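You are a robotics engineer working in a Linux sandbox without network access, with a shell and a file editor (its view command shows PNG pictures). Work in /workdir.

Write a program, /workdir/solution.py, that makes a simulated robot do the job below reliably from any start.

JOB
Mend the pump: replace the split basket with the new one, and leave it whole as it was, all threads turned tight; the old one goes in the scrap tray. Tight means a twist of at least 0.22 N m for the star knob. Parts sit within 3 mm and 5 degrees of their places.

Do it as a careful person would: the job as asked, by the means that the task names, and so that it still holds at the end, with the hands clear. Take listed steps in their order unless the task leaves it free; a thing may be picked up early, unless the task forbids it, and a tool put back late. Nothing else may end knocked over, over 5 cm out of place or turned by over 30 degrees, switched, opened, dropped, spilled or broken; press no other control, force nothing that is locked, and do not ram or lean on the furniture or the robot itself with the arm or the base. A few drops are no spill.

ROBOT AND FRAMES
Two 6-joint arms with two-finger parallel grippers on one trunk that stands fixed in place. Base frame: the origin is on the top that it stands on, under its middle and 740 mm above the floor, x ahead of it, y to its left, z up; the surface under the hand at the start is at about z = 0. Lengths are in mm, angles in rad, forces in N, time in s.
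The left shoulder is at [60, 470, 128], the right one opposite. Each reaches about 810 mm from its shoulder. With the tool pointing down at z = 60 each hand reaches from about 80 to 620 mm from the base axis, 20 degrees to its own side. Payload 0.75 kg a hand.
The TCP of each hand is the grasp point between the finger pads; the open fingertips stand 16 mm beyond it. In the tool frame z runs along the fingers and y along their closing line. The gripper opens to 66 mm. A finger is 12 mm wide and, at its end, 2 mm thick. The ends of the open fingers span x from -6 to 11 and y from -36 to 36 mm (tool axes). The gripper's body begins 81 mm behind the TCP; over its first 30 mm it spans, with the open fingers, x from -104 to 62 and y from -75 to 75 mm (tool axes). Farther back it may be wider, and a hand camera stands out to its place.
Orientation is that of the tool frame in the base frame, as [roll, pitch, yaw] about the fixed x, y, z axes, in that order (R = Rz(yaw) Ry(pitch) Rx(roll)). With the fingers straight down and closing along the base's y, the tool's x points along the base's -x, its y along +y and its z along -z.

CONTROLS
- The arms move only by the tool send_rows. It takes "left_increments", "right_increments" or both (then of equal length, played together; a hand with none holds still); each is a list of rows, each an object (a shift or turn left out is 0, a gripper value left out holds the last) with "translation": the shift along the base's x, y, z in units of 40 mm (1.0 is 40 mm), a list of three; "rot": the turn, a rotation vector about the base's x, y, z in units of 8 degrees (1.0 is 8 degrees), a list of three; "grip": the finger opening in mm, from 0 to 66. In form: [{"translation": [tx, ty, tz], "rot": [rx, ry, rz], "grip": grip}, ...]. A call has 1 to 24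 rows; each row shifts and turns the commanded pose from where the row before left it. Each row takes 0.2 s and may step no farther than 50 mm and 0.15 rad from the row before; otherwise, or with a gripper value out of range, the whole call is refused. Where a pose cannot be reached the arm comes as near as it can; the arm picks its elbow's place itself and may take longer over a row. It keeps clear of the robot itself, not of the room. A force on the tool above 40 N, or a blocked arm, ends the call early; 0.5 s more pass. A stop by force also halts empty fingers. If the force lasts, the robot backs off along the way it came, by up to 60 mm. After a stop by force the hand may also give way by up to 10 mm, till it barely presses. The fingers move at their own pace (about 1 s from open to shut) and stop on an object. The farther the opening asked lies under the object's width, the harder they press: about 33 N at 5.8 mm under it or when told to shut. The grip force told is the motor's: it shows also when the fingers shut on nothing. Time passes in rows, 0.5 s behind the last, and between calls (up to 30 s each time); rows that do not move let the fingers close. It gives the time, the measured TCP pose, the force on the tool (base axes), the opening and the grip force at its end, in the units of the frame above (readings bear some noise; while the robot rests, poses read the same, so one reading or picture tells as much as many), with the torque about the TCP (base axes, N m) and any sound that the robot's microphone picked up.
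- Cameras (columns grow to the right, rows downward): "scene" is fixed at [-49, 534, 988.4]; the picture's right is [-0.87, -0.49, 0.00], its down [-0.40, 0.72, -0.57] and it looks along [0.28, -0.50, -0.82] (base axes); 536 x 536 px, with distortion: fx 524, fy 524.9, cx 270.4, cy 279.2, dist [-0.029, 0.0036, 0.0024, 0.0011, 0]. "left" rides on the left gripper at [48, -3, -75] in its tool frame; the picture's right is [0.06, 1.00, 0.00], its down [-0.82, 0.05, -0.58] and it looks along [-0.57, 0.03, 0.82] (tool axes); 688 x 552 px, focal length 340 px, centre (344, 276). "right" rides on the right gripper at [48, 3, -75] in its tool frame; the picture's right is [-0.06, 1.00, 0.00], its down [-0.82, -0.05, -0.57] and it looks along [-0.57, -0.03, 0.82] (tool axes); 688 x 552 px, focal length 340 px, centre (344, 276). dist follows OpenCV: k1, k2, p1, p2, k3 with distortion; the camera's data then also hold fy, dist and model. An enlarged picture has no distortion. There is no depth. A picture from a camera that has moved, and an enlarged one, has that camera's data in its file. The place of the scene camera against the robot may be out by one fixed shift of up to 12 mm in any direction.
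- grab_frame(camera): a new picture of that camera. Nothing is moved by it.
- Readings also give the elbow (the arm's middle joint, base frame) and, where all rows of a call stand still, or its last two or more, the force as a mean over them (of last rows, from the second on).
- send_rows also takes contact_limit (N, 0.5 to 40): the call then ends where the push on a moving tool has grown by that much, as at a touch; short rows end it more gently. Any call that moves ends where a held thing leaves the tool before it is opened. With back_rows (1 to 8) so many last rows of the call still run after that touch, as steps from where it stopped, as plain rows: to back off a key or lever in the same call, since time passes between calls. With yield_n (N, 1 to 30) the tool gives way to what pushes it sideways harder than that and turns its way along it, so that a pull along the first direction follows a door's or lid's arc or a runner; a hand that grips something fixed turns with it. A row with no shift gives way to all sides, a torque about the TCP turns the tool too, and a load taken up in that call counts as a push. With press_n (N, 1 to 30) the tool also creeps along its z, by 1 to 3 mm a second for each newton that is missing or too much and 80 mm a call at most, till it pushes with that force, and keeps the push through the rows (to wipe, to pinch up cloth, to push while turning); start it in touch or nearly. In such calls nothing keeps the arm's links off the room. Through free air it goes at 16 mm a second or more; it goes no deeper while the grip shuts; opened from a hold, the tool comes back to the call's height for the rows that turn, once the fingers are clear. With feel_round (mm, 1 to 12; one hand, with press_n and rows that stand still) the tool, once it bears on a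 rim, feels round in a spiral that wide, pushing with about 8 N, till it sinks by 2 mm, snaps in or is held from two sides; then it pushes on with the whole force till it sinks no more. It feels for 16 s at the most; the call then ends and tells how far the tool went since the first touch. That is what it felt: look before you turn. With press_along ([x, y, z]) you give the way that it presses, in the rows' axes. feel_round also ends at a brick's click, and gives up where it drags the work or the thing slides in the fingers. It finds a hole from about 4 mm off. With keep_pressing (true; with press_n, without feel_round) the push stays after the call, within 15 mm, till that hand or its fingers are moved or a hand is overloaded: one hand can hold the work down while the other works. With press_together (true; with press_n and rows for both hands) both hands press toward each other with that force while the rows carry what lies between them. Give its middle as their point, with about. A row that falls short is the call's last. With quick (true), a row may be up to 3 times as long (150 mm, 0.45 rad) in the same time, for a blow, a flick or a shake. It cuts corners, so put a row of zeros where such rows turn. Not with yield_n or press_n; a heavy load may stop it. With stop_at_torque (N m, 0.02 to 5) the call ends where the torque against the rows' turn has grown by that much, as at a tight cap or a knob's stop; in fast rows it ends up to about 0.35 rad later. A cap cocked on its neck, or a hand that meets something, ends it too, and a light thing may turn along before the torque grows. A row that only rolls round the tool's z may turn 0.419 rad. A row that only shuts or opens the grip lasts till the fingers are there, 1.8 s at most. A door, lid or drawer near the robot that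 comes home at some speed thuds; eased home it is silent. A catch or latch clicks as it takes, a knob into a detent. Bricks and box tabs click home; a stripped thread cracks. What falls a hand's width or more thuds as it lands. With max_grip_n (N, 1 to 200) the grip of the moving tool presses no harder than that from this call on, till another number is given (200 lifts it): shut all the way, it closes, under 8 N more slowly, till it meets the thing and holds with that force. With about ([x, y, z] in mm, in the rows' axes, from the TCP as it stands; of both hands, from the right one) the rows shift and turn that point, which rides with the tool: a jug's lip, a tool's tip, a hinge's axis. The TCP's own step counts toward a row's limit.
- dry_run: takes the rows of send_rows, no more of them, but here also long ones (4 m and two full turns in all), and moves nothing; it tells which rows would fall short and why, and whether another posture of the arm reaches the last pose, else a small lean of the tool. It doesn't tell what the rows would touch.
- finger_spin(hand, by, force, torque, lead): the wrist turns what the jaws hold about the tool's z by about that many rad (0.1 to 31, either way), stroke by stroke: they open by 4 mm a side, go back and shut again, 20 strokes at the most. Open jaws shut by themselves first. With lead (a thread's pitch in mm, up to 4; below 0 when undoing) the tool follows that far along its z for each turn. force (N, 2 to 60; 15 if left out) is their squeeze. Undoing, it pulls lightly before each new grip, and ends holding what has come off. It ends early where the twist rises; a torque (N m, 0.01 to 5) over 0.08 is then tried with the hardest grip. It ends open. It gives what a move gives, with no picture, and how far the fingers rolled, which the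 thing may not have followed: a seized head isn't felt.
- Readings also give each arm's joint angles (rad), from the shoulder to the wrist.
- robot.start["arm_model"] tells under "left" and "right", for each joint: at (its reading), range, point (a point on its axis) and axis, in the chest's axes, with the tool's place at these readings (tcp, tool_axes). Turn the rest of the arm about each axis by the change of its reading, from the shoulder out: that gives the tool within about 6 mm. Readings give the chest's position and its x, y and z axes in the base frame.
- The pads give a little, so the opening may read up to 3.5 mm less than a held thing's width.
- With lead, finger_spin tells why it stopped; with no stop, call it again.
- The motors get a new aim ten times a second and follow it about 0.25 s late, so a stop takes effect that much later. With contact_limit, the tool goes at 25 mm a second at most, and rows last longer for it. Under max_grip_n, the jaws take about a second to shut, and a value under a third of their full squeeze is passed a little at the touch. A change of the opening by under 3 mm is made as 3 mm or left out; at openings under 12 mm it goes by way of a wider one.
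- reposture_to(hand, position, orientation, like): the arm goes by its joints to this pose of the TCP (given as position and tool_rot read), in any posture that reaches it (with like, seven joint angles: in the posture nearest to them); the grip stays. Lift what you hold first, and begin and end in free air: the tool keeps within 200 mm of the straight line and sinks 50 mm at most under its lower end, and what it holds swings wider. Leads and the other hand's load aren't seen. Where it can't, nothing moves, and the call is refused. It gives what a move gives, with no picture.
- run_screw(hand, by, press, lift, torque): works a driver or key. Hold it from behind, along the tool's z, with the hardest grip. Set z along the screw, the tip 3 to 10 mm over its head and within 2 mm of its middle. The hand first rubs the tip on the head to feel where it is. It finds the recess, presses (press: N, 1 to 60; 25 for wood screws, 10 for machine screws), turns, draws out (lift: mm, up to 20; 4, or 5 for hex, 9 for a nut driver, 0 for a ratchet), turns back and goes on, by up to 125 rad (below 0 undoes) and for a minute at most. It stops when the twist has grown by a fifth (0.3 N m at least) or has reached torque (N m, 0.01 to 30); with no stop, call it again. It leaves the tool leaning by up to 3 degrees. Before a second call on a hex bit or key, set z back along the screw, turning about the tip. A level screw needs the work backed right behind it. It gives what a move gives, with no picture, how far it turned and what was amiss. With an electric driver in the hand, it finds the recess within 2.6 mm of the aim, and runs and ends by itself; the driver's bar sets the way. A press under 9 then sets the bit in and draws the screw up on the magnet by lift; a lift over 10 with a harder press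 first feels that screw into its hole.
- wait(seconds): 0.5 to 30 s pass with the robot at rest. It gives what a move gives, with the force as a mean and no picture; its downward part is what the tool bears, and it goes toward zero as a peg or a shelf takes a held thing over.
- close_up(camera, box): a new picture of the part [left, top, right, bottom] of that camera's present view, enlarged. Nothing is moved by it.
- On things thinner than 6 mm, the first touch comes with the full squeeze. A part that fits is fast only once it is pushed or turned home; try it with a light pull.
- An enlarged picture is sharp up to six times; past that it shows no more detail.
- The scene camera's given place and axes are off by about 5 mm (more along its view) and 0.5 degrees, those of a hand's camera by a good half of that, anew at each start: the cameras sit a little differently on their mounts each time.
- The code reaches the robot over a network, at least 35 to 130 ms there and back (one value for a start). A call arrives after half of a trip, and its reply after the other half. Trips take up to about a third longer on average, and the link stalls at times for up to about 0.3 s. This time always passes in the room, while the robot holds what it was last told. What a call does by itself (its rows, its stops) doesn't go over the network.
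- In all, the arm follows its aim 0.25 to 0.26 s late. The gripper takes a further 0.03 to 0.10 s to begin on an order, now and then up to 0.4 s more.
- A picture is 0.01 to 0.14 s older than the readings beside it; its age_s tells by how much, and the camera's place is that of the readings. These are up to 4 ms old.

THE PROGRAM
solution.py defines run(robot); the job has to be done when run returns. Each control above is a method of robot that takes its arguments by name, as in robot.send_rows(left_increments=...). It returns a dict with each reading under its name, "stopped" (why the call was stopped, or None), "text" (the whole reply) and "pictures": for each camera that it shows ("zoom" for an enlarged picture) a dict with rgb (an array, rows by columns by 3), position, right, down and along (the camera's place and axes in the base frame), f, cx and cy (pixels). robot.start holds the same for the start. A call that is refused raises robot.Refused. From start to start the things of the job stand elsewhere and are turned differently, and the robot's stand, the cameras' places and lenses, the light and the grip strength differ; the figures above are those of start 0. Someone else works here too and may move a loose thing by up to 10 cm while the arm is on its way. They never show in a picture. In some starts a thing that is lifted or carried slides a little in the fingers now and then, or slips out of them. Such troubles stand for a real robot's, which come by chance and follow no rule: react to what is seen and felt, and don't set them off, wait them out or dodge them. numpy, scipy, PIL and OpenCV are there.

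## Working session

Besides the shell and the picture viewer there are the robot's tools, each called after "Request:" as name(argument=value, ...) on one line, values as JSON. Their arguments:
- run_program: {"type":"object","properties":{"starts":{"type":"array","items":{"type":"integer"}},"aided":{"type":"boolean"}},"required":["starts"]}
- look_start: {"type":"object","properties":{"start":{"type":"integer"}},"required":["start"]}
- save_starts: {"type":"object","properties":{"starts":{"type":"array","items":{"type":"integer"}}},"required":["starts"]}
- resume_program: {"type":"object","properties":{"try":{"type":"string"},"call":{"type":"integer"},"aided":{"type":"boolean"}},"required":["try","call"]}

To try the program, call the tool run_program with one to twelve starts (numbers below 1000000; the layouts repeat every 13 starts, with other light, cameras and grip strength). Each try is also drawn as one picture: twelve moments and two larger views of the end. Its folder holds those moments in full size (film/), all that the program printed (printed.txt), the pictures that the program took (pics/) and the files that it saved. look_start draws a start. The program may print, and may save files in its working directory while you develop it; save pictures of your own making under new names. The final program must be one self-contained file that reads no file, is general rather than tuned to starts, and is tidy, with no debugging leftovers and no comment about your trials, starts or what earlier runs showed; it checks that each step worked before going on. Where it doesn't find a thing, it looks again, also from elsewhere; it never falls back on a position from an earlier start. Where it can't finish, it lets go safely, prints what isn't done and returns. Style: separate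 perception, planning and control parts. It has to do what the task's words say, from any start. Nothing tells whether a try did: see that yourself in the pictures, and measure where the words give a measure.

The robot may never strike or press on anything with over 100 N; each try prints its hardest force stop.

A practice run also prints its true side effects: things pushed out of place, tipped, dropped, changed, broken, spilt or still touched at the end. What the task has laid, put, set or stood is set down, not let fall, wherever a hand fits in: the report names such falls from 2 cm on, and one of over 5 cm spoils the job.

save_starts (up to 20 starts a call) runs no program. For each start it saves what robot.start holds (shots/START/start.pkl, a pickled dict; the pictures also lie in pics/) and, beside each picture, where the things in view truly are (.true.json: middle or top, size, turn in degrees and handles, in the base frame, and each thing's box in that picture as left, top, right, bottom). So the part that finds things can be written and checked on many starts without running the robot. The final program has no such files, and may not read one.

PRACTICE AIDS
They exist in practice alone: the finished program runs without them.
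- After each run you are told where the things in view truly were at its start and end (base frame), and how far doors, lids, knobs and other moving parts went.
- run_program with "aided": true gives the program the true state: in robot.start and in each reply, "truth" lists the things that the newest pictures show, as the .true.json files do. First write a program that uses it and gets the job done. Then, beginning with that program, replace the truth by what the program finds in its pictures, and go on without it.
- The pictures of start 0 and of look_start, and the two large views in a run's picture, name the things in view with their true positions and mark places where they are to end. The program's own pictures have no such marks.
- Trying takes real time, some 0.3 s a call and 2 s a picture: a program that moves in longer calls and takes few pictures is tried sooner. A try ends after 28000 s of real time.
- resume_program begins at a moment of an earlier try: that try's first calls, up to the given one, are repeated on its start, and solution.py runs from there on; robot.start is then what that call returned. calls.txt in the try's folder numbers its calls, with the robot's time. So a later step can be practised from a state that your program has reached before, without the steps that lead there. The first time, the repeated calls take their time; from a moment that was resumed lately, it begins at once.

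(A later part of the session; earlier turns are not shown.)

```bash
cd /workdir; cat src/m_hand.py
```

```text
# =============================================================================
# Control: what one hand does with its camera and its fingers
# =============================================================================

NUDGED, SET_DOWN, MOVED, GUESSED = (1.5, 0.5), (4, 2), (12, 5), (25, 6)     # how far a thing may be off: mm, degrees
FIRM, STRONG, MEDIUM, LIGHT, FAINT = 200, 20, 12, 8, 2                      # grips, N
SNUG, TIGHT = 0.14, 0.42                                                    # twists on a knob, N m


def fit_part(view, kind, frame, doubt, pivot, others=(), radius=15):
    """Fit a part whose pose is roughly known; a knob may be turned any way."""
    turns = (0, -20, 20) if kind is STAR_KNOB else (0,)
    return best_of([search_shape(view, kind.shape, frame @ upright(0, 0, 0, turn * DEG), doubt, pivot, others, radius)
                    for turn in turns])


class Hand:
    def __init__(self, arm, world, planner):
        self.arm, self.side, self.world, self.planner = arm, arm.side, world, planner
        self.part = self.hold = None    # what is held, and its pose in the tool's frame

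    # --- going ---

    def points(self):
        """Points on the hand and its load, in the tool's frame."""
        load = [] if self.part is None else [transform(self.hold, self.part.kind.shape.skin())]
        return np.vstack([hand_points(self.arm.opening)] + load)

    def way_to(self, goal):
        return self.planner.route(self.side, self.arm.tool, goal, self.points(), self.world.things() + NO_GO)

    def travel(self, goal):
        """Go to a pose, clear of everything."""
        route = self.way_to(goal)
        if not route:
            raise Mishap(f"the {self.side} hand has no clear way")
        self.arm.sweep(route)

    def rest(self, swing=0.0):
        goal = self.planner.rest_pose(self.side, swing)
        if length(difference(goal, self.arm.tool) * [1, 1, 1, 200, 200, 200]) > 45:
            self.travel(goal)

    def look_at(self, point, distance):
        for goal in self.planner.look_poses(self.side, point, distance):
            route = self.way_to(goal)
            if route:
                self.arm.sweep(route)
                return self.view()
        raise Mishap(f"the {self.side} hand can't get a look")

    # --- seeing ---

    def view(self):
        """A new picture, from which the hold of a held part is corrected."""
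        view = self.arm.view()
        if self.part is not None:
            self.see_hold(view)
        return view

    def see_hold(self, view):
        tool, kind = self.arm.tool, self.part.kind
        if self.arm.opening < kind.width - 6:
            raise Mishap(f"the {self.part.name} slipped out of the fingers")
        axes = np.kron(np.eye(2), (tool @ self.hold)[:3, :3] @ level_axes(inverse(self.hold)))
        doubt = axes @ spread(0.6 if kind is CLAMP_BAR else 2.5, 0.5, 3, 1, 4, 1) @ axes.T
        if kind is STAR_KNOB:
            doubt += spread(0, 0, 0, 2, 2, 12)
        fit = fit_part(view, kind, tool @ self.hold, doubt, transform(tool @ self.hold, UP * kind.handle), radius=30)
        if fit.is_good(0.5):
            self.hold = inverse(tool) @ fit.frame
        return fit.is_good(0.5)

    def in_the_way(self, part=None):
        """What may hide a loose part, or else the pump, as (shape, frame) pairs."""
        things = self.world.loose() if part is None else self.world.things(part)
        held = [] if self.part is None else [(self.part.kind.shape, self.arm.tool @ self.hold)]
        return [(things, np.eye(4))] + held

    def see_pump(self, view, drifts=(NUDGED,), guess=None, but=None):
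        """Correct the pump's place; tells whether the picture shows it."""
        for drift in drifts:
            frame = self.arm.locate(view, self.world.pump_shape(but), self.world.pump if guess is None else guess,
                                    drift, self.in_the_way())
            if frame is not None:
                self.world.pump = frame
                return True
        return False

    def see_loose(self, view, part, drift=MOVED, guess=None):
        """Correct the place of a part that is not on its seat; tells whether the picture shows it."""
        if guess is None and part.fallen:
            fit = fit_freely(view, part.kind, part.frame, self.in_the_way(part), 60)
            frame = fit.frame if fit.is_good(part.kind.support) else None
        else:
            frame, others = part.frame if guess is None else guess, self.in_the_way(part)
            if part.kind is STRAINER_BASKET and drift != SET_DOWN:
                frame = frame @ handle_turn(view, self.arm.match(view, BASKET, frame, drift, others)[0].frame)
            frame = self.arm.locate(view, part.kind.shape, frame, drift, others, part.kind.support)
        if frame is not None:
            part.frame = frame
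        return frame is not None

    def see_mount(self, view, part, doubt):
        """Correct where a part sits on the pump; tells whether the picture shows it."""
        frame = self.world.frame_of(part)
        others = [(self.world.pump_shape(part), self.world.pump)]
        fit = fit_part(view, part.kind, frame, doubt, transform(frame, UP * part.kind.handle), others)
        if fit.is_good(0.55):
            part.mount = inverse(self.world.pump) @ fit.frame
        return fit.is_good(0.55)

    def see_closely(self, part):
        """Correct the place of a part that is under the hand."""
        view = self.view()
        if part.mount is None:
            seen = self.see_loose(view, part, SET_DOWN)
        else:
            self.see_pump(view)
            seen = self.see_mount(view, part, spread(1.5, 1.5, 1, 0.3, 0.3, 12 if part.kind is STAR_KNOB else 1))
        if not seen:
            raise Mishap(f"the {part.name} is not where it was")

    # --- taking ---

    def reach(self, part, hold):
        """Put the open fingers round a part; gives the tool's axes there."""
        arm, world, kind = self.arm, self.world, part.kind
        before = world.frame_of(part)
        arm.grip(opening_for(part))
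        self.travel(backed(before @ inverse(hold)))
        self.see_closely(part)
        frame = world.frame_of(part)
        shift = transform(frame, UP * kind.handle) - transform(before, UP * kind.handle)
        grasp = frame @ inverse(hold) if part.flat else shifted(before @ inverse(hold), shift)
        arm.settle(backed(grasp), 3.0, tries=2)
        for _ in range(2):
            arm.glide(grasp, 8)
            if arm.tool[2, 3] < grasp[2, 3] + 6:
                break
        else:
            raise Mishap(f"the fingers met something at the {part.name}")
        arm.settle(grasp, 1.0, pad_of(kind), tries=4)
        return grasp[:3, :3]

    def clasp(self, part, force):
        """Shut the fingers on a part; gives the hold."""
        hold = inverse(self.arm.tool) @ self.world.frame_of(part)
        if not part.kind.width - 4.5 <= self.arm.grip(0, force) <= part.width + 4.5:
            raise Mishap(f"the fingers missed the {part.name}")
        return shifted(hold, (0, -transform(hold, UP * part.kind.handle)[1], 0))

    def adopt(self, part, hold):
        self.part, self.hold, self.arm.load = part, hold, part.kind.weight
        part.frame, part.mount, part.tight, part.cramped = None, None, False, False

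    def lift(self, height, guarded):
        """Draw the held part straight up; where guarded, bit by bit, letting go if it is caught."""
        arm, name = self.arm, self.part.name
        start = arm.tool
        for rise in (7, 16, 28) if guarded else ():
            arm.glide(shifted(start, UP * rise), 5, free=False)
            if arm.tool[2, 3] < start[2, 3] + rise - 9:
                arm.glide(start, 5, free=False)
                self.let_go()
                raise Mishap(f"the {name} is caught")
        arm.glide(shifted(start, UP * height), 10)

    def take(self, part, hold):
        on_pump, raised = part.mount is not None, self.world.frame_of(part)[2, 3] > RIM_Z / 2
        axes = self.reach(part, hold)
        if on_pump and part.kind is STAR_KNOB:
            Knobwork(self, part, axes).unscrew()
        else:
            self.adopt(part, self.clasp(part, FIRM))
            self.lift(lift_for(part, on_pump), on_pump or raised)
        self.view()

    def come_clear(self, part):
        """Get away from the work on a part after a mishap, with the part if it is still held."""
        arm = self.arm
        if self.part is not None and arm.grip(0, FIRM) < part.kind.width - 6:
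            self.let_go()
        if self.part is None:
            arm.grip(OPEN)
            if arm.tool[2, 3] < 300:
                self.withdraw()
            return
        frame = arm.tool @ self.hold
        on_pump = length((frame - self.world.pump @ part.seat)[:2, 3]) < 40
        rise = (part.seat[2, 3] if on_pump else 0.0) + lift_for(part, on_pump) - frame[2, 3]
        if rise > 5:
            self.lift(rise, on_pump and rise > 28)
        self.view()

    # --- putting ---

    def over(self, frame, height):
        """The tool pose that holds the part so high over frame."""
        return shifted(frame, UP * height) @ inverse(self.hold)

    def height_over(self, frame):
        return (self.arm.tool @ self.hold)[2, 3] - frame[2, 3]

    def lower(self, frame, beyond):
        """Lower the held part toward frame, and up to beyond mm past it, till it bears; gives its height over frame."""
        height = aim = self.height_over(frame)
        while aim > -beyond and height - aim < 4 + np.clip(height - 1, 0, 3):
            aim = min(aim, height + 2) - 3
            self.arm.glide(self.over(frame, aim), 4, free=False)
            height = self.height_over(frame)
        return height

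    def let_go(self):
        """Open the fingers; gives where the part was."""
        frame, part = self.arm.tool @ self.hold, self.part
        self.arm.relax()
        self.arm.grip(min(OPEN, max(self.arm.opening + 16, opening_for(part))))
        self.part, self.hold, self.arm.load, part.trail = None, None, 0.0, frame[:3, 3]
        return frame

    def withdraw(self):
        self.arm.glide(backed(self.arm.tool))

    def hover(self, places, on_pump):
        """Carry the held part to over the first of the places to which there is a way; gives that one."""
        for frame in places[:12]:
            route = self.way_to(self.over(frame, lift_for(self.part, on_pump) + (0 if on_pump else frame[2, 3])))
            if route:
                self.arm.sweep(route)
                return frame
        raise Mishap(f"the {self.side} hand can't get to a place for the {self.part.name}")

    def set_down(self, frame):
        """Stand the held part on the table or in the tray."""
        part = self.part
        self.view()
        self.arm.glide(self.over(frame, 12))
        if not -14 < self.lower(frame, 22) < 10:
            self.world.table.rule_out(frame[:3, 3])
            raise Mishap(f"the {part.name} finds no stand there")
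        part.frame = levelled(self.let_go(), frame[2, 3])
        self.withdraw()

    def fit_on(self, frame):
        """Put the held part on the pump."""
        arm, world, part, kind = self.arm, self.world, self.part, self.part.kind
        mount = shifted(inverse(world.pump) @ frame, UP * THREAD * (kind is STAR_KNOB))
        self.see_pump(self.view(), (NUDGED, MOVED))
        for offset in ((0, 0), (1, 0), (-1, 0), (0, 0), (2, 0), (-2, 0), (0, 1), (0, -1), (1, 1), (-1, -1), (1, -1), (-1, 1)):
            arm.settle(self.over(world.pump @ mount, self.height_over(world.pump @ mount)), 3.0, tries=1)
            arm.glide(self.over(world.pump @ mount, kind.entry + 5), 8)
            self.see_pump(self.view())
            frame = shifted(world.pump @ mount, level_axes(arm.tool)[:, :2] @ offset * 1.4 * kind.play)
            arm.settle(self.over(frame, kind.entry + 3), 0.7 * kind.play, self.hold[:3, 3])
            if self.lower(frame, 8) < min(4.0, 0.6 * kind.entry):
                part.mount = mount
                if kind is not STAR_KNOB:
                    self.let_go()
                    return self.withdraw()
                if Knobwork(self, part, arm.tool[:3, :3]).takes_thread():
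                    return self.screw_home(part, True)
        raise Mishap(f"the {part.name} does not go into its place")

    def screw_home(self, knob, on_thread):
        """Screw down a knob that is on its stud; if it turns out not to be on the thread, it is left in the hand."""
        holds = self.planner.holds(self.side, knob, self.world.frame_of(knob), True)
        if not holds:
            raise Mishap("the star knob is out of reach")
        work = Knobwork(self, knob, self.reach(knob, holds[0][1]))
        if on_thread or not work.comes_off():
            work.screw()
            self.withdraw()


class Knobwork:
    """A hand at a knob on its stud.  Its turn counts clockwise from above, from the tool axes of the grasp."""

    def __init__(self, hand, knob, axes):
        self.hand, self.arm, self.world, self.knob, self.axes = hand, hand.arm, hand.world, knob, axes
        self.swing = hand.planner.swing(hand.side, self.world.frame_of(knob), axes)
        self.unseen = 0.0   # how far the knob has been turned since the last look at it

    @property
    def turn(self):
        return wrap(bearing(self.axes[:, 1]) - bearing(self.arm.tool[:3, 1]))

    def grasp(self, turn):
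        return grasp_of(STAR_KNOB, self.world.frame_of(self.knob), turn_z(-turn) @ self.axes)

    def spin(self, turn, pace=0.41, press=0.0, **options):
        """Bring the hand round the knob's axis to a turn; tells whether a torque limit ended that."""
        if hangs_straight(self.axes):
            return self.arm.roll(turn - self.turn, pace, **options)
        return self.arm.orbit(self.world.frame_of(self.knob)[:3, 3], turn - self.turn, pace, press, **options)

    def look(self):
        """Correct the pump's place by the knob's, and the knob's height where the count of its turns is clearly wrong."""
        knob, before = self.knob, self.knob.mount
        if not self.hand.see_mount(self.hand.view(), knob, spread(1.5, 1.5, 2, 0.1, 0.1, 12)):
            raise Mishap("the star knob is not where it was")
        shift = self.world.pump[:3, :3] @ (knob.mount - before)[:3, 3]
        self.world.pump = shifted(self.world.pump, shift * (1, 1, 0))
        knob.mount = upright(*before[:2, 3], before[2, 3] + shift[2] * (abs(shift[2]) > 2.5), yaw_of(knob.mount))
        self.unseen = 0.0

    def regrip(self, turn):
        """Let go and bring the open fingers round to a turn."""
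        self.spin(turn, grip=opening_for(self.knob))
        if self.unseen > 1.5 * TURN:
            self.look()
        self.arm.settle(self.grasp(turn), 1.3, tries=3)

    def stroke(self, turn, force, limit, pace=0.41, press=0.0):
        """Grip the knob and go to a turn, or till the twist has grown by limit; gives the angle and whether it has."""
        knob, before = self.knob, self.turn
        stiff = self.spin(turn, pace, press, grip=0, max_grip_n=force, stop_at_torque=limit)
        if abs(self.arm.opening - STAR_KNOB.width) > 4.5:
            raise Mishap("the fingers missed the star knob")
        angle = self.turn - before
        height = np.clip(knob.mount[2, 3] - angle * PITCH / TURN, KNOB_Z, KNOB_Z + THREAD)
        knob.mount = levelled(knob.mount @ upright(0, 0, 0, -angle), height)
        centred = length((self.arm.tool - self.grasp(self.turn))[:2, 3]) < 3
        self.unseen += abs(angle) if centred else math.inf
        return abs(angle), stiff

    def comes_off(self):
        """Draw the knob up with a grip too faint to lift the pump; tells whether it is still in the fingers then."""
        hand, arm, knob = self.hand, self.arm, self.knob
        start, hold = arm.tool, hand.clasp(knob, FAINT)
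        with suppress(Mishap):
            arm.glide(shifted(start, UP * 27), 5, free=False)
        if arm.tool[2, 3] > start[2, 3] + 21 and arm.opening > STAR_KNOB.width - 3:
            hand.adopt(knob, hold)
            arm.grip(0, FIRM)
            return True
        arm.grip(opening_for(self.knob))
        self.unseen = math.inf
        return False

    def takes_thread(self):
        """Start the held knob, which is pressed on its stud, on the thread; where it doesn't take, it is held over it."""
        self.hand.part = None
        self.stroke(0.6, FIRM, TIGHT, 0.2, 2.0)
        self.arm.relax()
        return not self.comes_off()

    def unscrew(self):
        """Turn the knob off its stud, never letting go of it where it may be free; ends holding it."""
        left, unsure = (KNOB_Z + THREAD - self.knob.mount[2, 3]) / PITCH * TURN + 0.8, 1.6
        if left < 1.5 * TURN and self.comes_off():
            return
        turned = 0.0
        while turned < 2.5 * THREAD / PITCH * TURN:
            start, last = min(left, self.swing), left < max(self.swing, unsure + 0.2)
            self.regrip(start)
            angle, stiff = self.stroke(0.0 if last else max(-self.swing, start - left + unsure),
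                                       *((STRONG, 2.0) if turned < 2 else (LIGHT, TIGHT)))
            turned, left = turned + max(angle, 0.5), left - angle
            if last or stiff:
                if self.comes_off():
                    return
                left = max(left, 1.3)
        raise Mishap("the star knob does not come off")

    def screw(self):
        """Turn the knob down its thread and tighten it."""
        turned = 0.0
        while turned < 1.6 * THREAD / PITCH * TURN:
            self.regrip(-self.swing)
            left = (self.knob.mount[2, 3] - KNOB_Z) / PITCH * TURN
            angle, stiff = self.stroke(self.swing, MEDIUM, SNUG, 0.41 if left > 2 * self.swing + 0.5 else 0.11)
            turned += max(angle, 0.5)
            if (stiff or self.arm.twist > SNUG) and self.tighten():
                self.knob.tight = True
                return
        raise Mishap("the star knob does not go tight")

    def tighten(self):
        """Turn the knob slowly, grip by grip, till it stands the twist that is due; gives up if it still runs freely."""
        arm = self.arm
        self.unseen = math.inf
        for _ in range(6):
            self.regrip(0.0)
            arm.grip(0, FIRM)
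            twists = [0.0]
            while len(twists) <= 10 and twists[-1] < TIGHT:
                arm.roll(0.03)
                twists.append(arm.twist)
            if len(twists) <= 7:
                arm.grip(opening_for(self.knob))
                return True
            if max(twists[-3:]) < SNUG:
                break
        return False
```

```bash
cd /workdir; cat src/d_view.py src/e_scan.py src/e_hand.py src/f_error.py
```

```text
# =============================================================================
# Perception: fitting a shape to a picture
# =============================================================================


class View:
    """A picture, with the pose that its camera is believed to have."""

    FAR = 1e5

    def __init__(self, picture, frame=None):
        self.rgb = picture["rgb"]
        self.height, self.width = self.rgb.shape[:2]
        self.focal = np.array([picture["f"], picture.get("fy", picture["f"])])
        self.centre = np.array([picture["cx"], picture["cy"]]) - 0.5
        self.dist = picture.get("dist")
        if frame is None:
            axes = np.column_stack([picture[name] for name in ("right", "down", "along")])
            frame = pose(picture["position"], Rotation.from_matrix(axes).as_matrix())
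        self.frame = frame
        self.cover = np.full((self.height, self.width), self.FAR, np.float32)   # the depth past which things are blocked from view
        smooth = cv2.GaussianBlur(self.rgb.astype(np.float32), (0, 0), 0.7)
        red, green, blue = cv2.split(smooth + 12)
        self.layers = cv2.merge([np.sqrt((red + green + blue) / 3) / 4,
                                 (red - green) / (red + green) * 1.6,
                                 (green - blue) / (green + blue) * 1.6])

    @property
    def eye(self):
        return self.frame[:3, 3]

    def project(self, points):
        """Pixels and depths of points."""
        local = within(self.frame, points)
        depth = local[..., 2]
        plane = local[..., :2] / np.maximum(depth, 1.0)[..., None]
        if self.dist is not None:
            k1, k2, p1, p2, k3 = self.dist
            x, y = np.clip(plane[..., 0], -1.5, 1.5), np.clip(plane[..., 1], -1.5, 1.5)
            r2 = x * x + y * y
            gain = 1 + r2 * (k1 + r2 * (k2 + r2 * k3))
            plane = np.stack([x * gain + 2 * p1 * x * y + p2 * (r2 + 2 * x * x),
                              y * gain + p1 * (r2 + 2 * y * y) + 2 * p2 * x * y], -1)
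        return plane * self.focal + self.centre, depth

    def shows(self, points, margin=4):
        """Which points fall in the picture, clear of its blocked parts."""
        pixel, depth = self.project(points)
        inside = ((depth > 15) & (pixel.min(-1) >= margin)
                  & (pixel[..., 0] < self.width - margin) & (pixel[..., 1] < self.height - margin))
        pixel = np.where(inside[..., None], pixel, 0).astype(int)
        return inside & (depth < self.cover[pixel[..., 1], pixel[..., 0]])

    def block(self, points, margin=0.0):
        """Block what lies behind the convex outline of points, widened by margin mm."""
        pixels, depth = self.project(points)
        if depth.min() > 15:
            outline = cv2.convexHull(np.round(np.clip(pixels, -5000, 5000)).astype(np.int32))
            cover = cv2.fillConvexPoly(self.cover.copy(), outline, depth.min() - margin)
            cv2.polylines(cover, [outline], True, depth.min() - margin, 1 + min(250, round(2 * margin * self.focal[0] / depth.min())))
            self.cover = np.minimum(self.cover, cover)

    def changed_since(self, earlier):
        """This view, with all blocked that looks as it did in an earlier one from the same place."""
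        unlike = np.linalg.norm(cv2.blur(self.layers - earlier.layers, (3, 3)), axis=-1) > 0.25
        unlike = cv2.morphologyEx(unlike.astype(np.uint8), cv2.MORPH_OPEN, np.ones((3, 3)))
        self.cover *= cv2.dilate(unlike, np.ones((19, 19)))
        return self

    def sample(self, image, pixels):
        grid = np.ascontiguousarray(pixels, np.float32)
        return cv2.remap(image, grid, None, cv2.INTER_LINEAR, borderMode=cv2.BORDER_REPLICATE)


def in_sight(shape, edges, eye):
    """Which edge points the shape itself lets be seen; coloured ones count on its outline only."""
    seen = ~shape.hides(eye, edges[:, :3])
    coloured = np.isin(edges[:, 9], (RED, YELLOW))
    if coloured.any():
        beside = edges[coloured, :3] + 3 * edges[coloured, 6:9]
        seen[coloured] &= ~shape.hides(2 * beside - eye, beside)
    return seen


def hidden_by(others, eye, points):
    """Which points lie behind any of the (shape, frame) pairs."""
    hidden = np.zeros(len(points), bool)
    for shape, frame in others:
        hidden |= shape.hides(within(frame, eye), within(frame, points), -1.0)
    return hidden


def visible_edges(view, shape, frame, others=()):
    """The shape's edge points that the view should show; others are (shape, frame) in the way."""
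    eye = within(frame, view.eye)
    edges = shape.edges_from(eye)
    points = transform(frame, edges[:, :3])
    keep = view.shows(points) & in_sight(shape, edges, eye) & ~hidden_by(others, view.eye, points)
    edges = edges[keep]
    pixels, _ = view.project(points[keep])
    ahead, _ = view.project(transform(frame, edges[:, :3] + 0.5 * edges[:, 3:6]))
    scale = 0.5 * view.focal[0] / np.maximum(view.project(points[keep])[1], 1)
    return edges[np.linalg.norm(ahead - pixels, axis=1) > 0.2 * scale]


def edge_pixels(view, edges, frame):
    """Pixels of edge points, and the unit normals there that point off their faces."""
    pixels, _ = view.project(transform(frame, edges[:, :3]))
    tangent = view.project(transform(frame, edges[:, :3] + 0.5 * edges[:, 3:6]))[0] - pixels
    out = view.project(transform(frame, edges[:, :3] + 0.5 * edges[:, 6:9]))[0] - pixels
    normal = np.c_[tangent[:, 1], -tangent[:, 0]] / np.maximum(np.linalg.norm(tangent, axis=1), 1e-9)[:, None]
    return pixels, normal * np.where((normal * out).sum(1) < 0, -1, 1)[:, None]


def contrast(slope, cues):
    """How strongly the slopes of the three layers (last axis) speak for the cues."""
    light, red, yellow = slope[..., 0], slope[..., 1], slope[..., 2]
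    by_cue = [np.sqrt(light ** 2 + red ** 2 + yellow ** 2), -light, -red, -yellow, light]
    return np.choose(np.asarray(cues, int), by_cue)


def find_edges(view, pixels, normals, cues, reach):
    """Search along each normal; gives the offset of the likeliest edge and its weight."""
    count = int(reach) + 3
    steps = np.arange(-count, count + 1)
    grid = pixels[:, None] + steps[None, :, None] * normals[:, None]
    sideways = np.c_[-normals[:, 1], normals[:, 0]][:, None]
    profile = np.mean([view.sample(view.layers, grid + s * sideways) for s in (-2, -1, 0, 1, 2)], axis=0)
    slope = contrast((profile[:, 2:] - profile[:, :-2]) / 2, cues[:, None])
    left, middle, right = slope[:, :-2], slope[:, 1:-1], slope[:, 2:]
    offset = steps[2:-2] + np.clip(0.5 * (left - right) / np.minimum(left - 2 * middle + right, -1e-9), -0.5, 0.5)
    strength = np.where((middle > np.maximum(left, 0)) & (middle >= right), middle, 0)
    weight = np.clip((strength - 0.012) / 0.03, 0, 1)
    best = np.argmax(weight * np.sqrt(strength) * np.exp(-2 * (offset / reach) ** 2), axis=1)
    index = np.arange(len(pixels))
    return offset[index, best], weight[index, best]


@dataclass
class Fit:
    frame: np.ndarray        # the fitted pose
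    information: np.ndarray  # what the picture alone tells about a nudge about the pivot
    support: float           # share of the expected edge points that were found in place
    count: int               # number of expected edge points

    @property
    def merit(self):
        """High where the match is unlikely to be one by chance."""
        return self.support ** 3 * math.sqrt(self.count)

    def is_good(self, support=0.6, count=24):
        return self.support >= support and self.count >= count


def fit_shape(view, shape, frame, doubt, pivot=None, others=(), reach=12.0, start=None):
    """Move shape from frame until its edges match the picture's.

    doubt is the covariance of frame as a nudge about pivot; start is a better first guess.
    """
    pivot = frame[:3, 3] if pivot is None else pivot
    prior = np.linalg.inv(doubt)
    change = np.zeros(6)
    if start is not None:
        motion = start @ inverse(frame)
        change = np.r_[transform(motion, pivot) - pivot, rotation_vector(motion[:3, :3])]
    probes = np.diag([0.05, 0.05, 0.05, 3e-4, 3e-4, 3e-4])
    information, support, count = np.zeros((6, 6)), 0.0, 0
    for search in [r for r in (32, 24, 16, 12, 8, 6, 4) if r <= reach] + [3, 2.5, 2.5]:
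        now = nudge(change, pivot) @ frame
        edges = visible_edges(view, shape, now, others)
        if len(edges) < 8:
            return Fit(frame, np.zeros((6, 6)), 0.0, len(edges))
        pixels, normals = edge_pixels(view, edges, now)
        offset, weight = find_edges(view, pixels, normals, edges[:, 9], search)
        jacobian = np.column_stack([
            ((view.project(transform(nudge(change + probe, pivot) @ frame, edges[:, :3]))[0] - pixels)
             * normals).sum(1) / probe.sum() for probe in probes])
        step = np.zeros(6)
        for tolerance in (search, search / 2, search / 3, search / 3):
            trust = weight / (1 + ((offset - jacobian @ step) / tolerance) ** 2) ** 2 / (0.7 + search / 3) ** 2
            information = jacobian.T @ (trust[:, None] * jacobian)
            step = np.linalg.solve(information + prior, jacobian.T @ (trust * offset) - prior @ change)
        change += step
        support = float(np.mean((weight > 0.2) & (np.abs(offset - jacobian @ step) < 1.2)))
        count = len(edges)
    return Fit(nudge(change, pivot) @ frame, information, support, count)


def best_shifts(view, shape, frame, radius, others=(), keep=3):
    """Poses near frame at which the outline, slid up to radius pixels over the picture, matches best, with scores."""
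    edges = visible_edges(view, shape, frame, others)
    if len(edges) < 8:
        return []
    edges = edges[::1 + len(edges) // 250]
    pixels, normals = edge_pixels(view, edges, frame)
    layers = cv2.GaussianBlur(view.layers, (0, 0), 2.5)
    steps = np.arange(-(radius // 3), radius // 3 + 1) * 3.0
    shifts = np.stack(np.meshgrid(steps, steps), -1).reshape(-1, 2)
    grid = pixels[:, None] + shifts[None]
    slope = view.sample(layers, grid + 3 * normals[:, None]) - view.sample(layers, grid - 3 * normals[:, None])
    depth = view.project(transform(frame, edges[:, :3]).mean(0))[1]
    free = view.sample(view.cover, grid) > depth
    score = (np.clip(contrast(slope, edges[:, 9:]), -0.1, 0.3) * free).mean(0).reshape(len(steps), -1).astype(np.float32)
    peaks = np.flatnonzero(score >= cv2.dilate(score, np.ones((5, 5))))
    return [(score.flat[i], shifted(frame, view.frame[:3, :2] @ shifts[i] * depth / view.focal[0]))
            for i in peaks[np.argsort(-score.flat[peaks])[:keep]]]


def best_of(fits):
    """The fit that explains most, where one that shows little of the shape counts for less."""
    most = max(fit.count for fit in fits)
    return max(fits, key=lambda fit: fit.support * min(fit.count, 0.8 * most))


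def search_shape(view, shape, frame, doubt, pivot=None, others=(), radius=45):
    """Like fit_shape, for a frame that may be out by up to radius pixels and turned in the picture."""
    middle = transform(frame, shape.edges[:, :3].mean(0))
    ray = (middle - view.eye) / length(middle - view.eye)
    turns = min(2, int(math.sqrt(ray @ doubt[3:, 3:] @ ray) / (2 * DEG))) if radius > 24 else 0
    guesses = [guess for turn in range(-turns, turns + 1) for guess in
               best_shifts(view, shape, nudge(np.r_[0, 0, 0, ray * turn * 4.5 * DEG], middle) @ frame, radius, others)]
    starts = [None] + [start for _, start in sorted(guesses, key=lambda guess: -guess[0])[:3 + turns]]
    return best_of([fit_shape(view, shape, frame, doubt, pivot, others, 12, start) for start in starts])


# =============================================================================
# Perception: searching a wide area, and the free parts of the table
# =============================================================================


SHOULDERS = ((60, 470), (60, -470))


def level_grid(centre, half, step, z):
    """Points on a level square; rows run along y, columns along x."""
    marks = np.arange(-round(half / step), round(half / step) + 1) * step
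    x, y = np.meshgrid(centre[0] + marks, centre[1] + marks)
    return np.stack([x, y, np.full_like(x, z)], -1)


def level_slopes(view, grid, step):
    """The slopes of the picture's layers along x and y over a grid; 0 where it is not in view."""
    pixels, depth = view.project(grid)
    seen = view.shows(grid)
    stride = step * view.focal[0] / np.median(depth[seen]) if seen.any() else 1.0
    layers = view.sample(cv2.GaussianBlur(view.layers, (0, 0), max(0.3, 0.4 * stride)), pixels)
    layers = cv2.GaussianBlur(layers, (0, 0), 0.8)
    return [np.gradient(layers, axis=axis) * seen[..., None] for axis in (1, 0)]


def flattened(shape, yaw, eye):
    """The edge points that eye sees of a turned shape, slid along its rays onto a few levels, with their normals there and cues."""
    edges = shape.edges_from(eye @ turn_z(yaw))
    edges = edges[in_sight(shape, edges, eye @ turn_z(yaw))]
    edges = Shape(edges[::1 + len(edges) // 130]).placed(upright(0, 0, 0, yaw)).edges
    rays = (edges[:, :3] - eye) / (edges[:, 2:3] - eye[2])
    points = edges[:, :3] - rays * wrap(edges[:, 2:3], 6)
    normals, outs = np.cross(edges[:, 3:6] - rays * edges[:, 5:6], UP), edges[:, 6:9] - rays * edges[:, 8:9]
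    return points, normals * np.sign((normals * outs).sum(1))[:, None], edges[:, 9]


def scan(view, shape, period, centre, half, keep=5):
    """The likeliest upright frames of shape, on the level of centre and up to half mm from it."""
    radius = np.linalg.norm(shape.edges[:, :2], axis=1).max()
    step = max(radius / 60, 1.2 * length(centre - view.eye) / view.focal[0], 1.2)
    border, size = round((radius + 8) / step), 2 * round(half / step) + 1
    slopes, answers = {}, {}

    def answer(z, cue, sector):
        if z not in slopes:
            slopes[z] = level_slopes(view, level_grid(centre, (size // 2 + border) * step, step, centre[2] + z), step)
        if (z, cue, sector) not in answers:
            (along_x, along_y), c, s = slopes[z], math.cos(sector * TURN / 16), math.sin(sector * TURN / 16)
            across, along = contrast(c * along_x + s * along_y, cue), contrast(c * along_y - s * along_x, cue)
            answers[z, cue, sector] = np.clip(across - 0.7 * np.abs(along), -0.03, 0.03 if cue == ANY else 0.08)
        return answers[z, cue, sector]

    yaws = np.linspace(0, period, max(1, math.ceil(period * radius / step / 3)), endpoint=False)
    scores = np.zeros((len(yaws), size, size), np.float32)
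    for score, yaw in zip(scores, yaws):
        points, normals, cues = flattened(shape, yaw, view.eye - centre)
        for point, normal, cue in zip(points, normals, cues):
            column, row = np.clip(border + np.round(point[:2] / step).astype(int), 0, 2 * border)
            sector = round(bearing(normal) / TURN * 16) % 16
            score += answer(round(point[2]), int(cue), sector)[row:row + size, column:column + size] / len(points)
    frames, places = [], level_grid(centre, half, step, centre[2])
    for _ in range(keep):
        turn, row, column = np.unravel_index(np.argmax(scores), scores.shape)
        frames.append(upright(*places[row, column], yaws[turn]))
        alike = np.abs(wrap(yaws - yaws[turn], period or TURN)) * radius < 50
        scores[alike, max(0, row - 5):row + 6, max(0, column - 5):column + 6] = -1
    return frames


def by_merit(fits):
    return sorted(fits, key=lambda fit: -fit.merit)


def candidates(view, shape, period, centre, half, taken=(), others=()):
    """Fits of an upright shape in an area, away from the taken frames, best first."""
    frames = [frame for frame in scan(view, shape, period, centre, half)
              if all(length((frame - other)[:2, 3]) > 35 for other in taken)]
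    return by_merit(search_shape(view, shape, frame, spread(6, 6, 6, 1, 1, 3), None, others, 9) for frame in frames)


def free_doubt(view, kind, frame):
    """How far a fallen part may lie from frame, most of all along the line of sight and about its own axis; and the pivot."""
    middle = transform(frame, kind.middle)
    ray, axis = np.r_[10 * (middle - view.eye) / length(middle - view.eye), 0, 0, 0], np.r_[0, 0, 0, 12 * DEG * frame[:3, 2]]
    return spread(5, 5, 5, 5, 5, 5) + np.outer(ray, ray) + np.outer(axis, axis), middle


def lightness(view, points):
    return view.sample(view.layers, view.project(points)[0])[..., 0]


def handle_turn(view, frame):
    """The turn about its axis that lays the handle of a standing basket, which is light throughout, on the one in the picture."""
    spine = [(x, y, 126 if abs(x) < 20 else 100) for x in range(-36, 37, 3) for y in (-2, 0, 2)]
    turns = [upright(0, 0, 0, turn * DEG) for turn in range(-90, 90, 2)]
    points = np.array([transform(frame @ turn, spine) for turn in turns])
    light = np.where(view.shows(points), lightness(view, points), np.median(lightness(view, points)))
    return turns[np.argmax(np.percentile(light, 20, axis=1) + light.mean(1))]


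def shows_bore(view, frame):
    """Whether what looks like the top of a knob has the dark bore of its underside in it."""
    light = lightness(view, transform(frame, level_grid((0, 0), 7, 1, 27)))
    return light.min() < 0.7 * np.median(light)


def fit_freely(view, kind, frame, others, radius):
    """Fit a part that need not stand upright and may be rolled any way about its axis."""
    rolls = {STAR_KNOB: (0, -20, 20), STRAINER_BASKET: (0, -30, 30, -60, 60, 90)}.get(kind, (0,))
    fit = best_of([search_shape(view, kind.whole, frame @ upright(0, 0, 0, roll * DEG), *free_doubt(view, kind, frame), others, radius)
                   for roll in rolls])
    if lean_of(fit.frame) < 30 * DEG and kind is STRAINER_BASKET:
        return fit_shape(view, kind.whole, fit.frame @ handle_turn(view, fit.frame), *free_doubt(view, kind, frame), others, 4)
    if lean_of(fit.frame) < 30 * DEG and kind is STAR_KNOB and shows_bore(view, fit.frame):
        fit.support = 0.0
    return fit


def fallen_candidates(view, kind, areas, others):
    """Fits of a part that has come to rest in any way in one of the areas (middle and half side), best first."""
    frames = []
    for lean in kind.leans:
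        rest = kind.resting(lean)
        shape, period = kind.whole.placed(rest), TURN if lean % 180 else kind.period
        frames += [frame @ rest for centre, half in areas for frame in scan(view, shape, period, centre, half, 3)]
    return by_merit(fit_shape(view, kind.whole, frame, *free_doubt(view, kind, frame), others) for frame in frames)


def followed(view, shape, period, frame, taken, others):
    """Where a thing has been moved to; frame itself, unless the view clearly shows it gone and nearby."""
    fit = search_shape(view, shape, frame, spread(6, 6, 3, 0.3, 0.3, 2), None, others, 9)
    if fit.is_good(0.0, 28) and not fit.is_good(0.5):
        for fit in candidates(view, shape, period, frame[:3, 3], 130, taken, others)[:1]:
            if fit.is_good(0.65):
                return levelled(fit.frame, frame[2, 3])
    return frame


class Table:
    """A map of the table top that has been seen to be bare, and of the wide areas in which anything may stand."""

    CENTRE, HALF, STEP = (200.0, 0.0), 640, 4.0
    TALLEST = 275.0     # of the things that may stand there

    def __init__(self):
        self.grid = level_grid(self.CENTRE, self.HALF, self.STEP, 0.0)
        self.bare = np.zeros(self.grid.shape[:2], bool)
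        self.votes, self.depth = np.zeros(self.bare.shape), np.zeros(self.bare.shape)
        self.from_unknown = np.full(self.bare.shape, -1e3)

    def depths(self, area):
        return cv2.distanceTransform(area.astype(np.uint8), cv2.DIST_L2, 5) * self.STEP

    def observe(self, view, weight, known, things):
        """Add the even surface under, round and between the known things on the table, unless things hide it."""
        seen = view.shows(self.grid) & (np.linalg.norm(self.grid - view.eye, axis=-1) < 1.9 * view.eye[2])
        seen[seen] = ~things.hides(view.eye, self.grid[seen], -8.0)
        rgb = cv2.medianBlur(view.sample(view.rgb, view.project(self.grid)[0]), 5)
        red, green, blue = cv2.split(np.log(cv2.GaussianBlur(rgb.astype(np.float32), (0, 0), 1.0) + 15))
        colour = np.stack([(red + green + blue) / 3, 4 * (red - green), 4 * (green - blue)], -1)
        even = seen & (np.linalg.norm(np.gradient(colour, axis=(0, 1)), axis=(0, -1)) < 0.055)
        feet = np.vstack([known.skin()[:, :2], SHOULDERS])
        sure = self.bare | ((self.grid[..., :2] > feet.min(0)) & (self.grid[..., :2] < feet.max(0))).all(-1)
        beside = known.gap(self.grid + UP)
        near, bare = sure | (beside < 60), beside < 0
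        for sample in self.patches(even, sure, 500):
            unlike = np.linalg.norm(colour - np.median(colour[sample & sure], axis=0), axis=-1)
            bare |= np.any([bare] + self.patches(even & (unlike < 0.45), near & (unlike < 0.25), 30), axis=0)
        self.votes += np.where(bare, 1.0, np.where(even, -0.25, -0.7) * seen) * weight
        self.bare = cv2.morphologyEx((self.votes > 0).astype(np.uint8), cv2.MORPH_CLOSE, np.ones((5, 5))) > 0
        self.bare[[0, -1]] = self.bare[:, [0, -1]] = False
        self.depth = self.depths(self.bare)
        unknown = ~self.bare & (things.gap(self.grid + UP * 10) > 10)
        unknown &= self.depths(self.depths(unknown) < 70) < 95
        self.from_unknown = self.depths(~unknown) - self.depths(unknown)

    @staticmethod
    def patches(area, seeds, least):
        """The connected parts of an area that hold at least so many of the seeds."""
        labels = cv2.connectedComponents(cv2.morphologyEx(area.astype(np.uint8), cv2.MORPH_OPEN, np.ones((5, 5))), connectivity=4)[1]
        return [labels == label for label in np.flatnonzero(np.bincount(labels[seeds]) >= least) if label > 0]

    def rule_out(self, point):
        """Take a place that has turned out to be of no use off the map."""
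        self.bare &= np.linalg.norm((self.grid - point)[..., :2], axis=-1) > 45
        self.depth = self.depths(self.bare)

    def cells(self, points):
        index = np.clip(np.round((points[..., :2] - self.grid[0, 0, :2]) / self.STEP).astype(int), 0, len(self.depth) - 1)
        return index[..., 1], index[..., 0]

    def room(self, points):
        """How far points lie inside the bare parts."""
        return self.depth[self.cells(points)]

    def clearance(self, points):
        """How far points lie beside or over whatever may stand in the unknown areas."""
        return np.maximum(self.from_unknown[self.cells(points)], points[..., 2] - self.TALLEST)

def finger_shape(opening):
    """The outline of the two fingers as the hand camera sees it, in the tool frame."""
    shape = Shape()
    for s in (-1, 1):
        near, far, root, back, heel = finger_corners(opening, s)[:5]
        shape += line(near, far, (0, -s, 0), DARK, 1.0) + line(far, root, (0, -s, 0), DARK, 2.0)
        shape += line(back, heel, (1, 0, 1), DARK, 1.5)
    return shape


def finger_corners(opening, side):
    corners = np.array([[8.05, 0.05, 16.1], [-1.4, -0.15, 15.5], [-19.7, 5.0, -35.0],
                        [8.05, 2.05, 16.1], [15.6, 17.0, -20.0], [20.5, 26.7, -43.3],
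                        [-29.0, 7.5, -60.0], [19.5, 12.0, -32.0], [19.5, 70.0, -32.0], [-29.0, 70.0, -60.0]])
    return (corners + (0, opening / 2, 0)) * (1, side, 1)


def mask_fingers(view, tool, opening):
    """Block the parts of a hand camera's view that its own fingers cover."""
    for side in (-1, 1):
        pixels = view.project(transform(tool, finger_corners(opening, side)))[0]
        for corners in ([3, 0, 1, 6, 9, 5], [7, 8, 9, 6]):
            cv2.fillPoly(view.cover, [np.round(pixels[corners]).astype(np.int32)], 0)
    view.cover = cv2.erode(view.cover, np.ones((9, 9)))


def camera_mount(pictures, given):
    """How a camera truly sits on its hand, from pictures of the wide open fingers before different grounds."""
    view = View(dict(pictures[0], rgb=np.max([picture["rgb"] for picture in pictures], axis=0)), given)
    shape = finger_shape(OPEN)
    guesses = [guess for depth in range(-14, 15, 2) for guess in best_shifts(view, shape, pose(depth * given[:3, 2]), 54, keep=1)]
    fit = fit_shape(view, shape, np.eye(4), spread(3, 3, 3, 0.3, 0.3, 0.3), reach=6, start=max(guesses, key=lambda guess: guess[0])[1])
    return inverse(fit.frame) @ given if fit.is_good(0.7) else None

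# =============================================================================
# Perception: where a hand truly is
# =============================================================================


class HandError:
    """Learns how far the true tool pose lies from the one the motors read.

    A Gaussian process over the joint angles: joint offsets, sag under the arm's own
    weight and under a load, a shift of the whole frame, and a small local remainder.
    """

    def __init__(self, chain):
        self.chain = chain
        self.postures, self.bases = [], np.zeros((0, 30))
        self.errors, self.weights, self.gram = np.zeros(0), np.zeros(0), np.zeros((0, 0))

    def basis(self, q, load):
        tool, jacobian, weight = self.chain.tool(q), self.chain.jacobian(q), self.chain.burden(q)
        frame = np.eye(6)
        frame[:3, 3:] = np.cross(np.eye(3), tool[:3, 3] - self.chain.shoulder).T
        own = np.kron(np.eye(2), tool[:3, :3])
        return np.hstack([jacobian * 1.6 * DEG,
                          jacobian * weight * [0, 1 / 700, 1 / 400, 1 / 100, 1 / 100, 0] * 0.6 * DEG,
                          jacobian * -jacobian[2] * load / 2000 * 0.5 * DEG,
                          frame * [5, 5, 2, 0.2 * DEG, 0.2 * DEG, 0.5 * DEG],
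                          own * [0.7, 0.7, 0.7, 0.3 * DEG, 0.3 * DEG, 0.3 * DEG]])

    def local(self, q, postures):
        distance = (((q - np.reshape(postures, (-1, 6))) / [0.3, 0.3, 0.4, 0.5, 0.4, 1.0]) ** 2).sum(1)
        return np.kron(np.exp(-0.5 * distance), spread(0.8, 0.8, 0.8, 0.2, 0.2, 0.2))

    def covariances(self, q, load):
        """Of the error at q with itself and with the errors that have been seen."""
        basis = self.basis(q, load)
        return basis @ basis.T + self.local(q, q), basis @ self.bases.T + self.local(q, self.postures)

    def at(self, q, load):
        """The error at q, as a nudge about the TCP."""
        return self.covariances(q, load)[1] @ self.weights

    def doubt(self, q, load):
        own, shared = self.covariances(q, load)
        return own - shared @ np.linalg.solve(self.gram, shared.T)

    def learn(self, q, load, error, noise):
        own, shared = self.covariances(q, load)
        self.gram = np.block([[self.gram, shared.T], [shared, own + noise]])
        self.postures.append(q)
        self.bases = np.vstack([self.bases, self.basis(q, load)])
        self.errors = np.r_[self.errors, error]
        self.weights = np.linalg.solve(self.gram, self.errors)
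```

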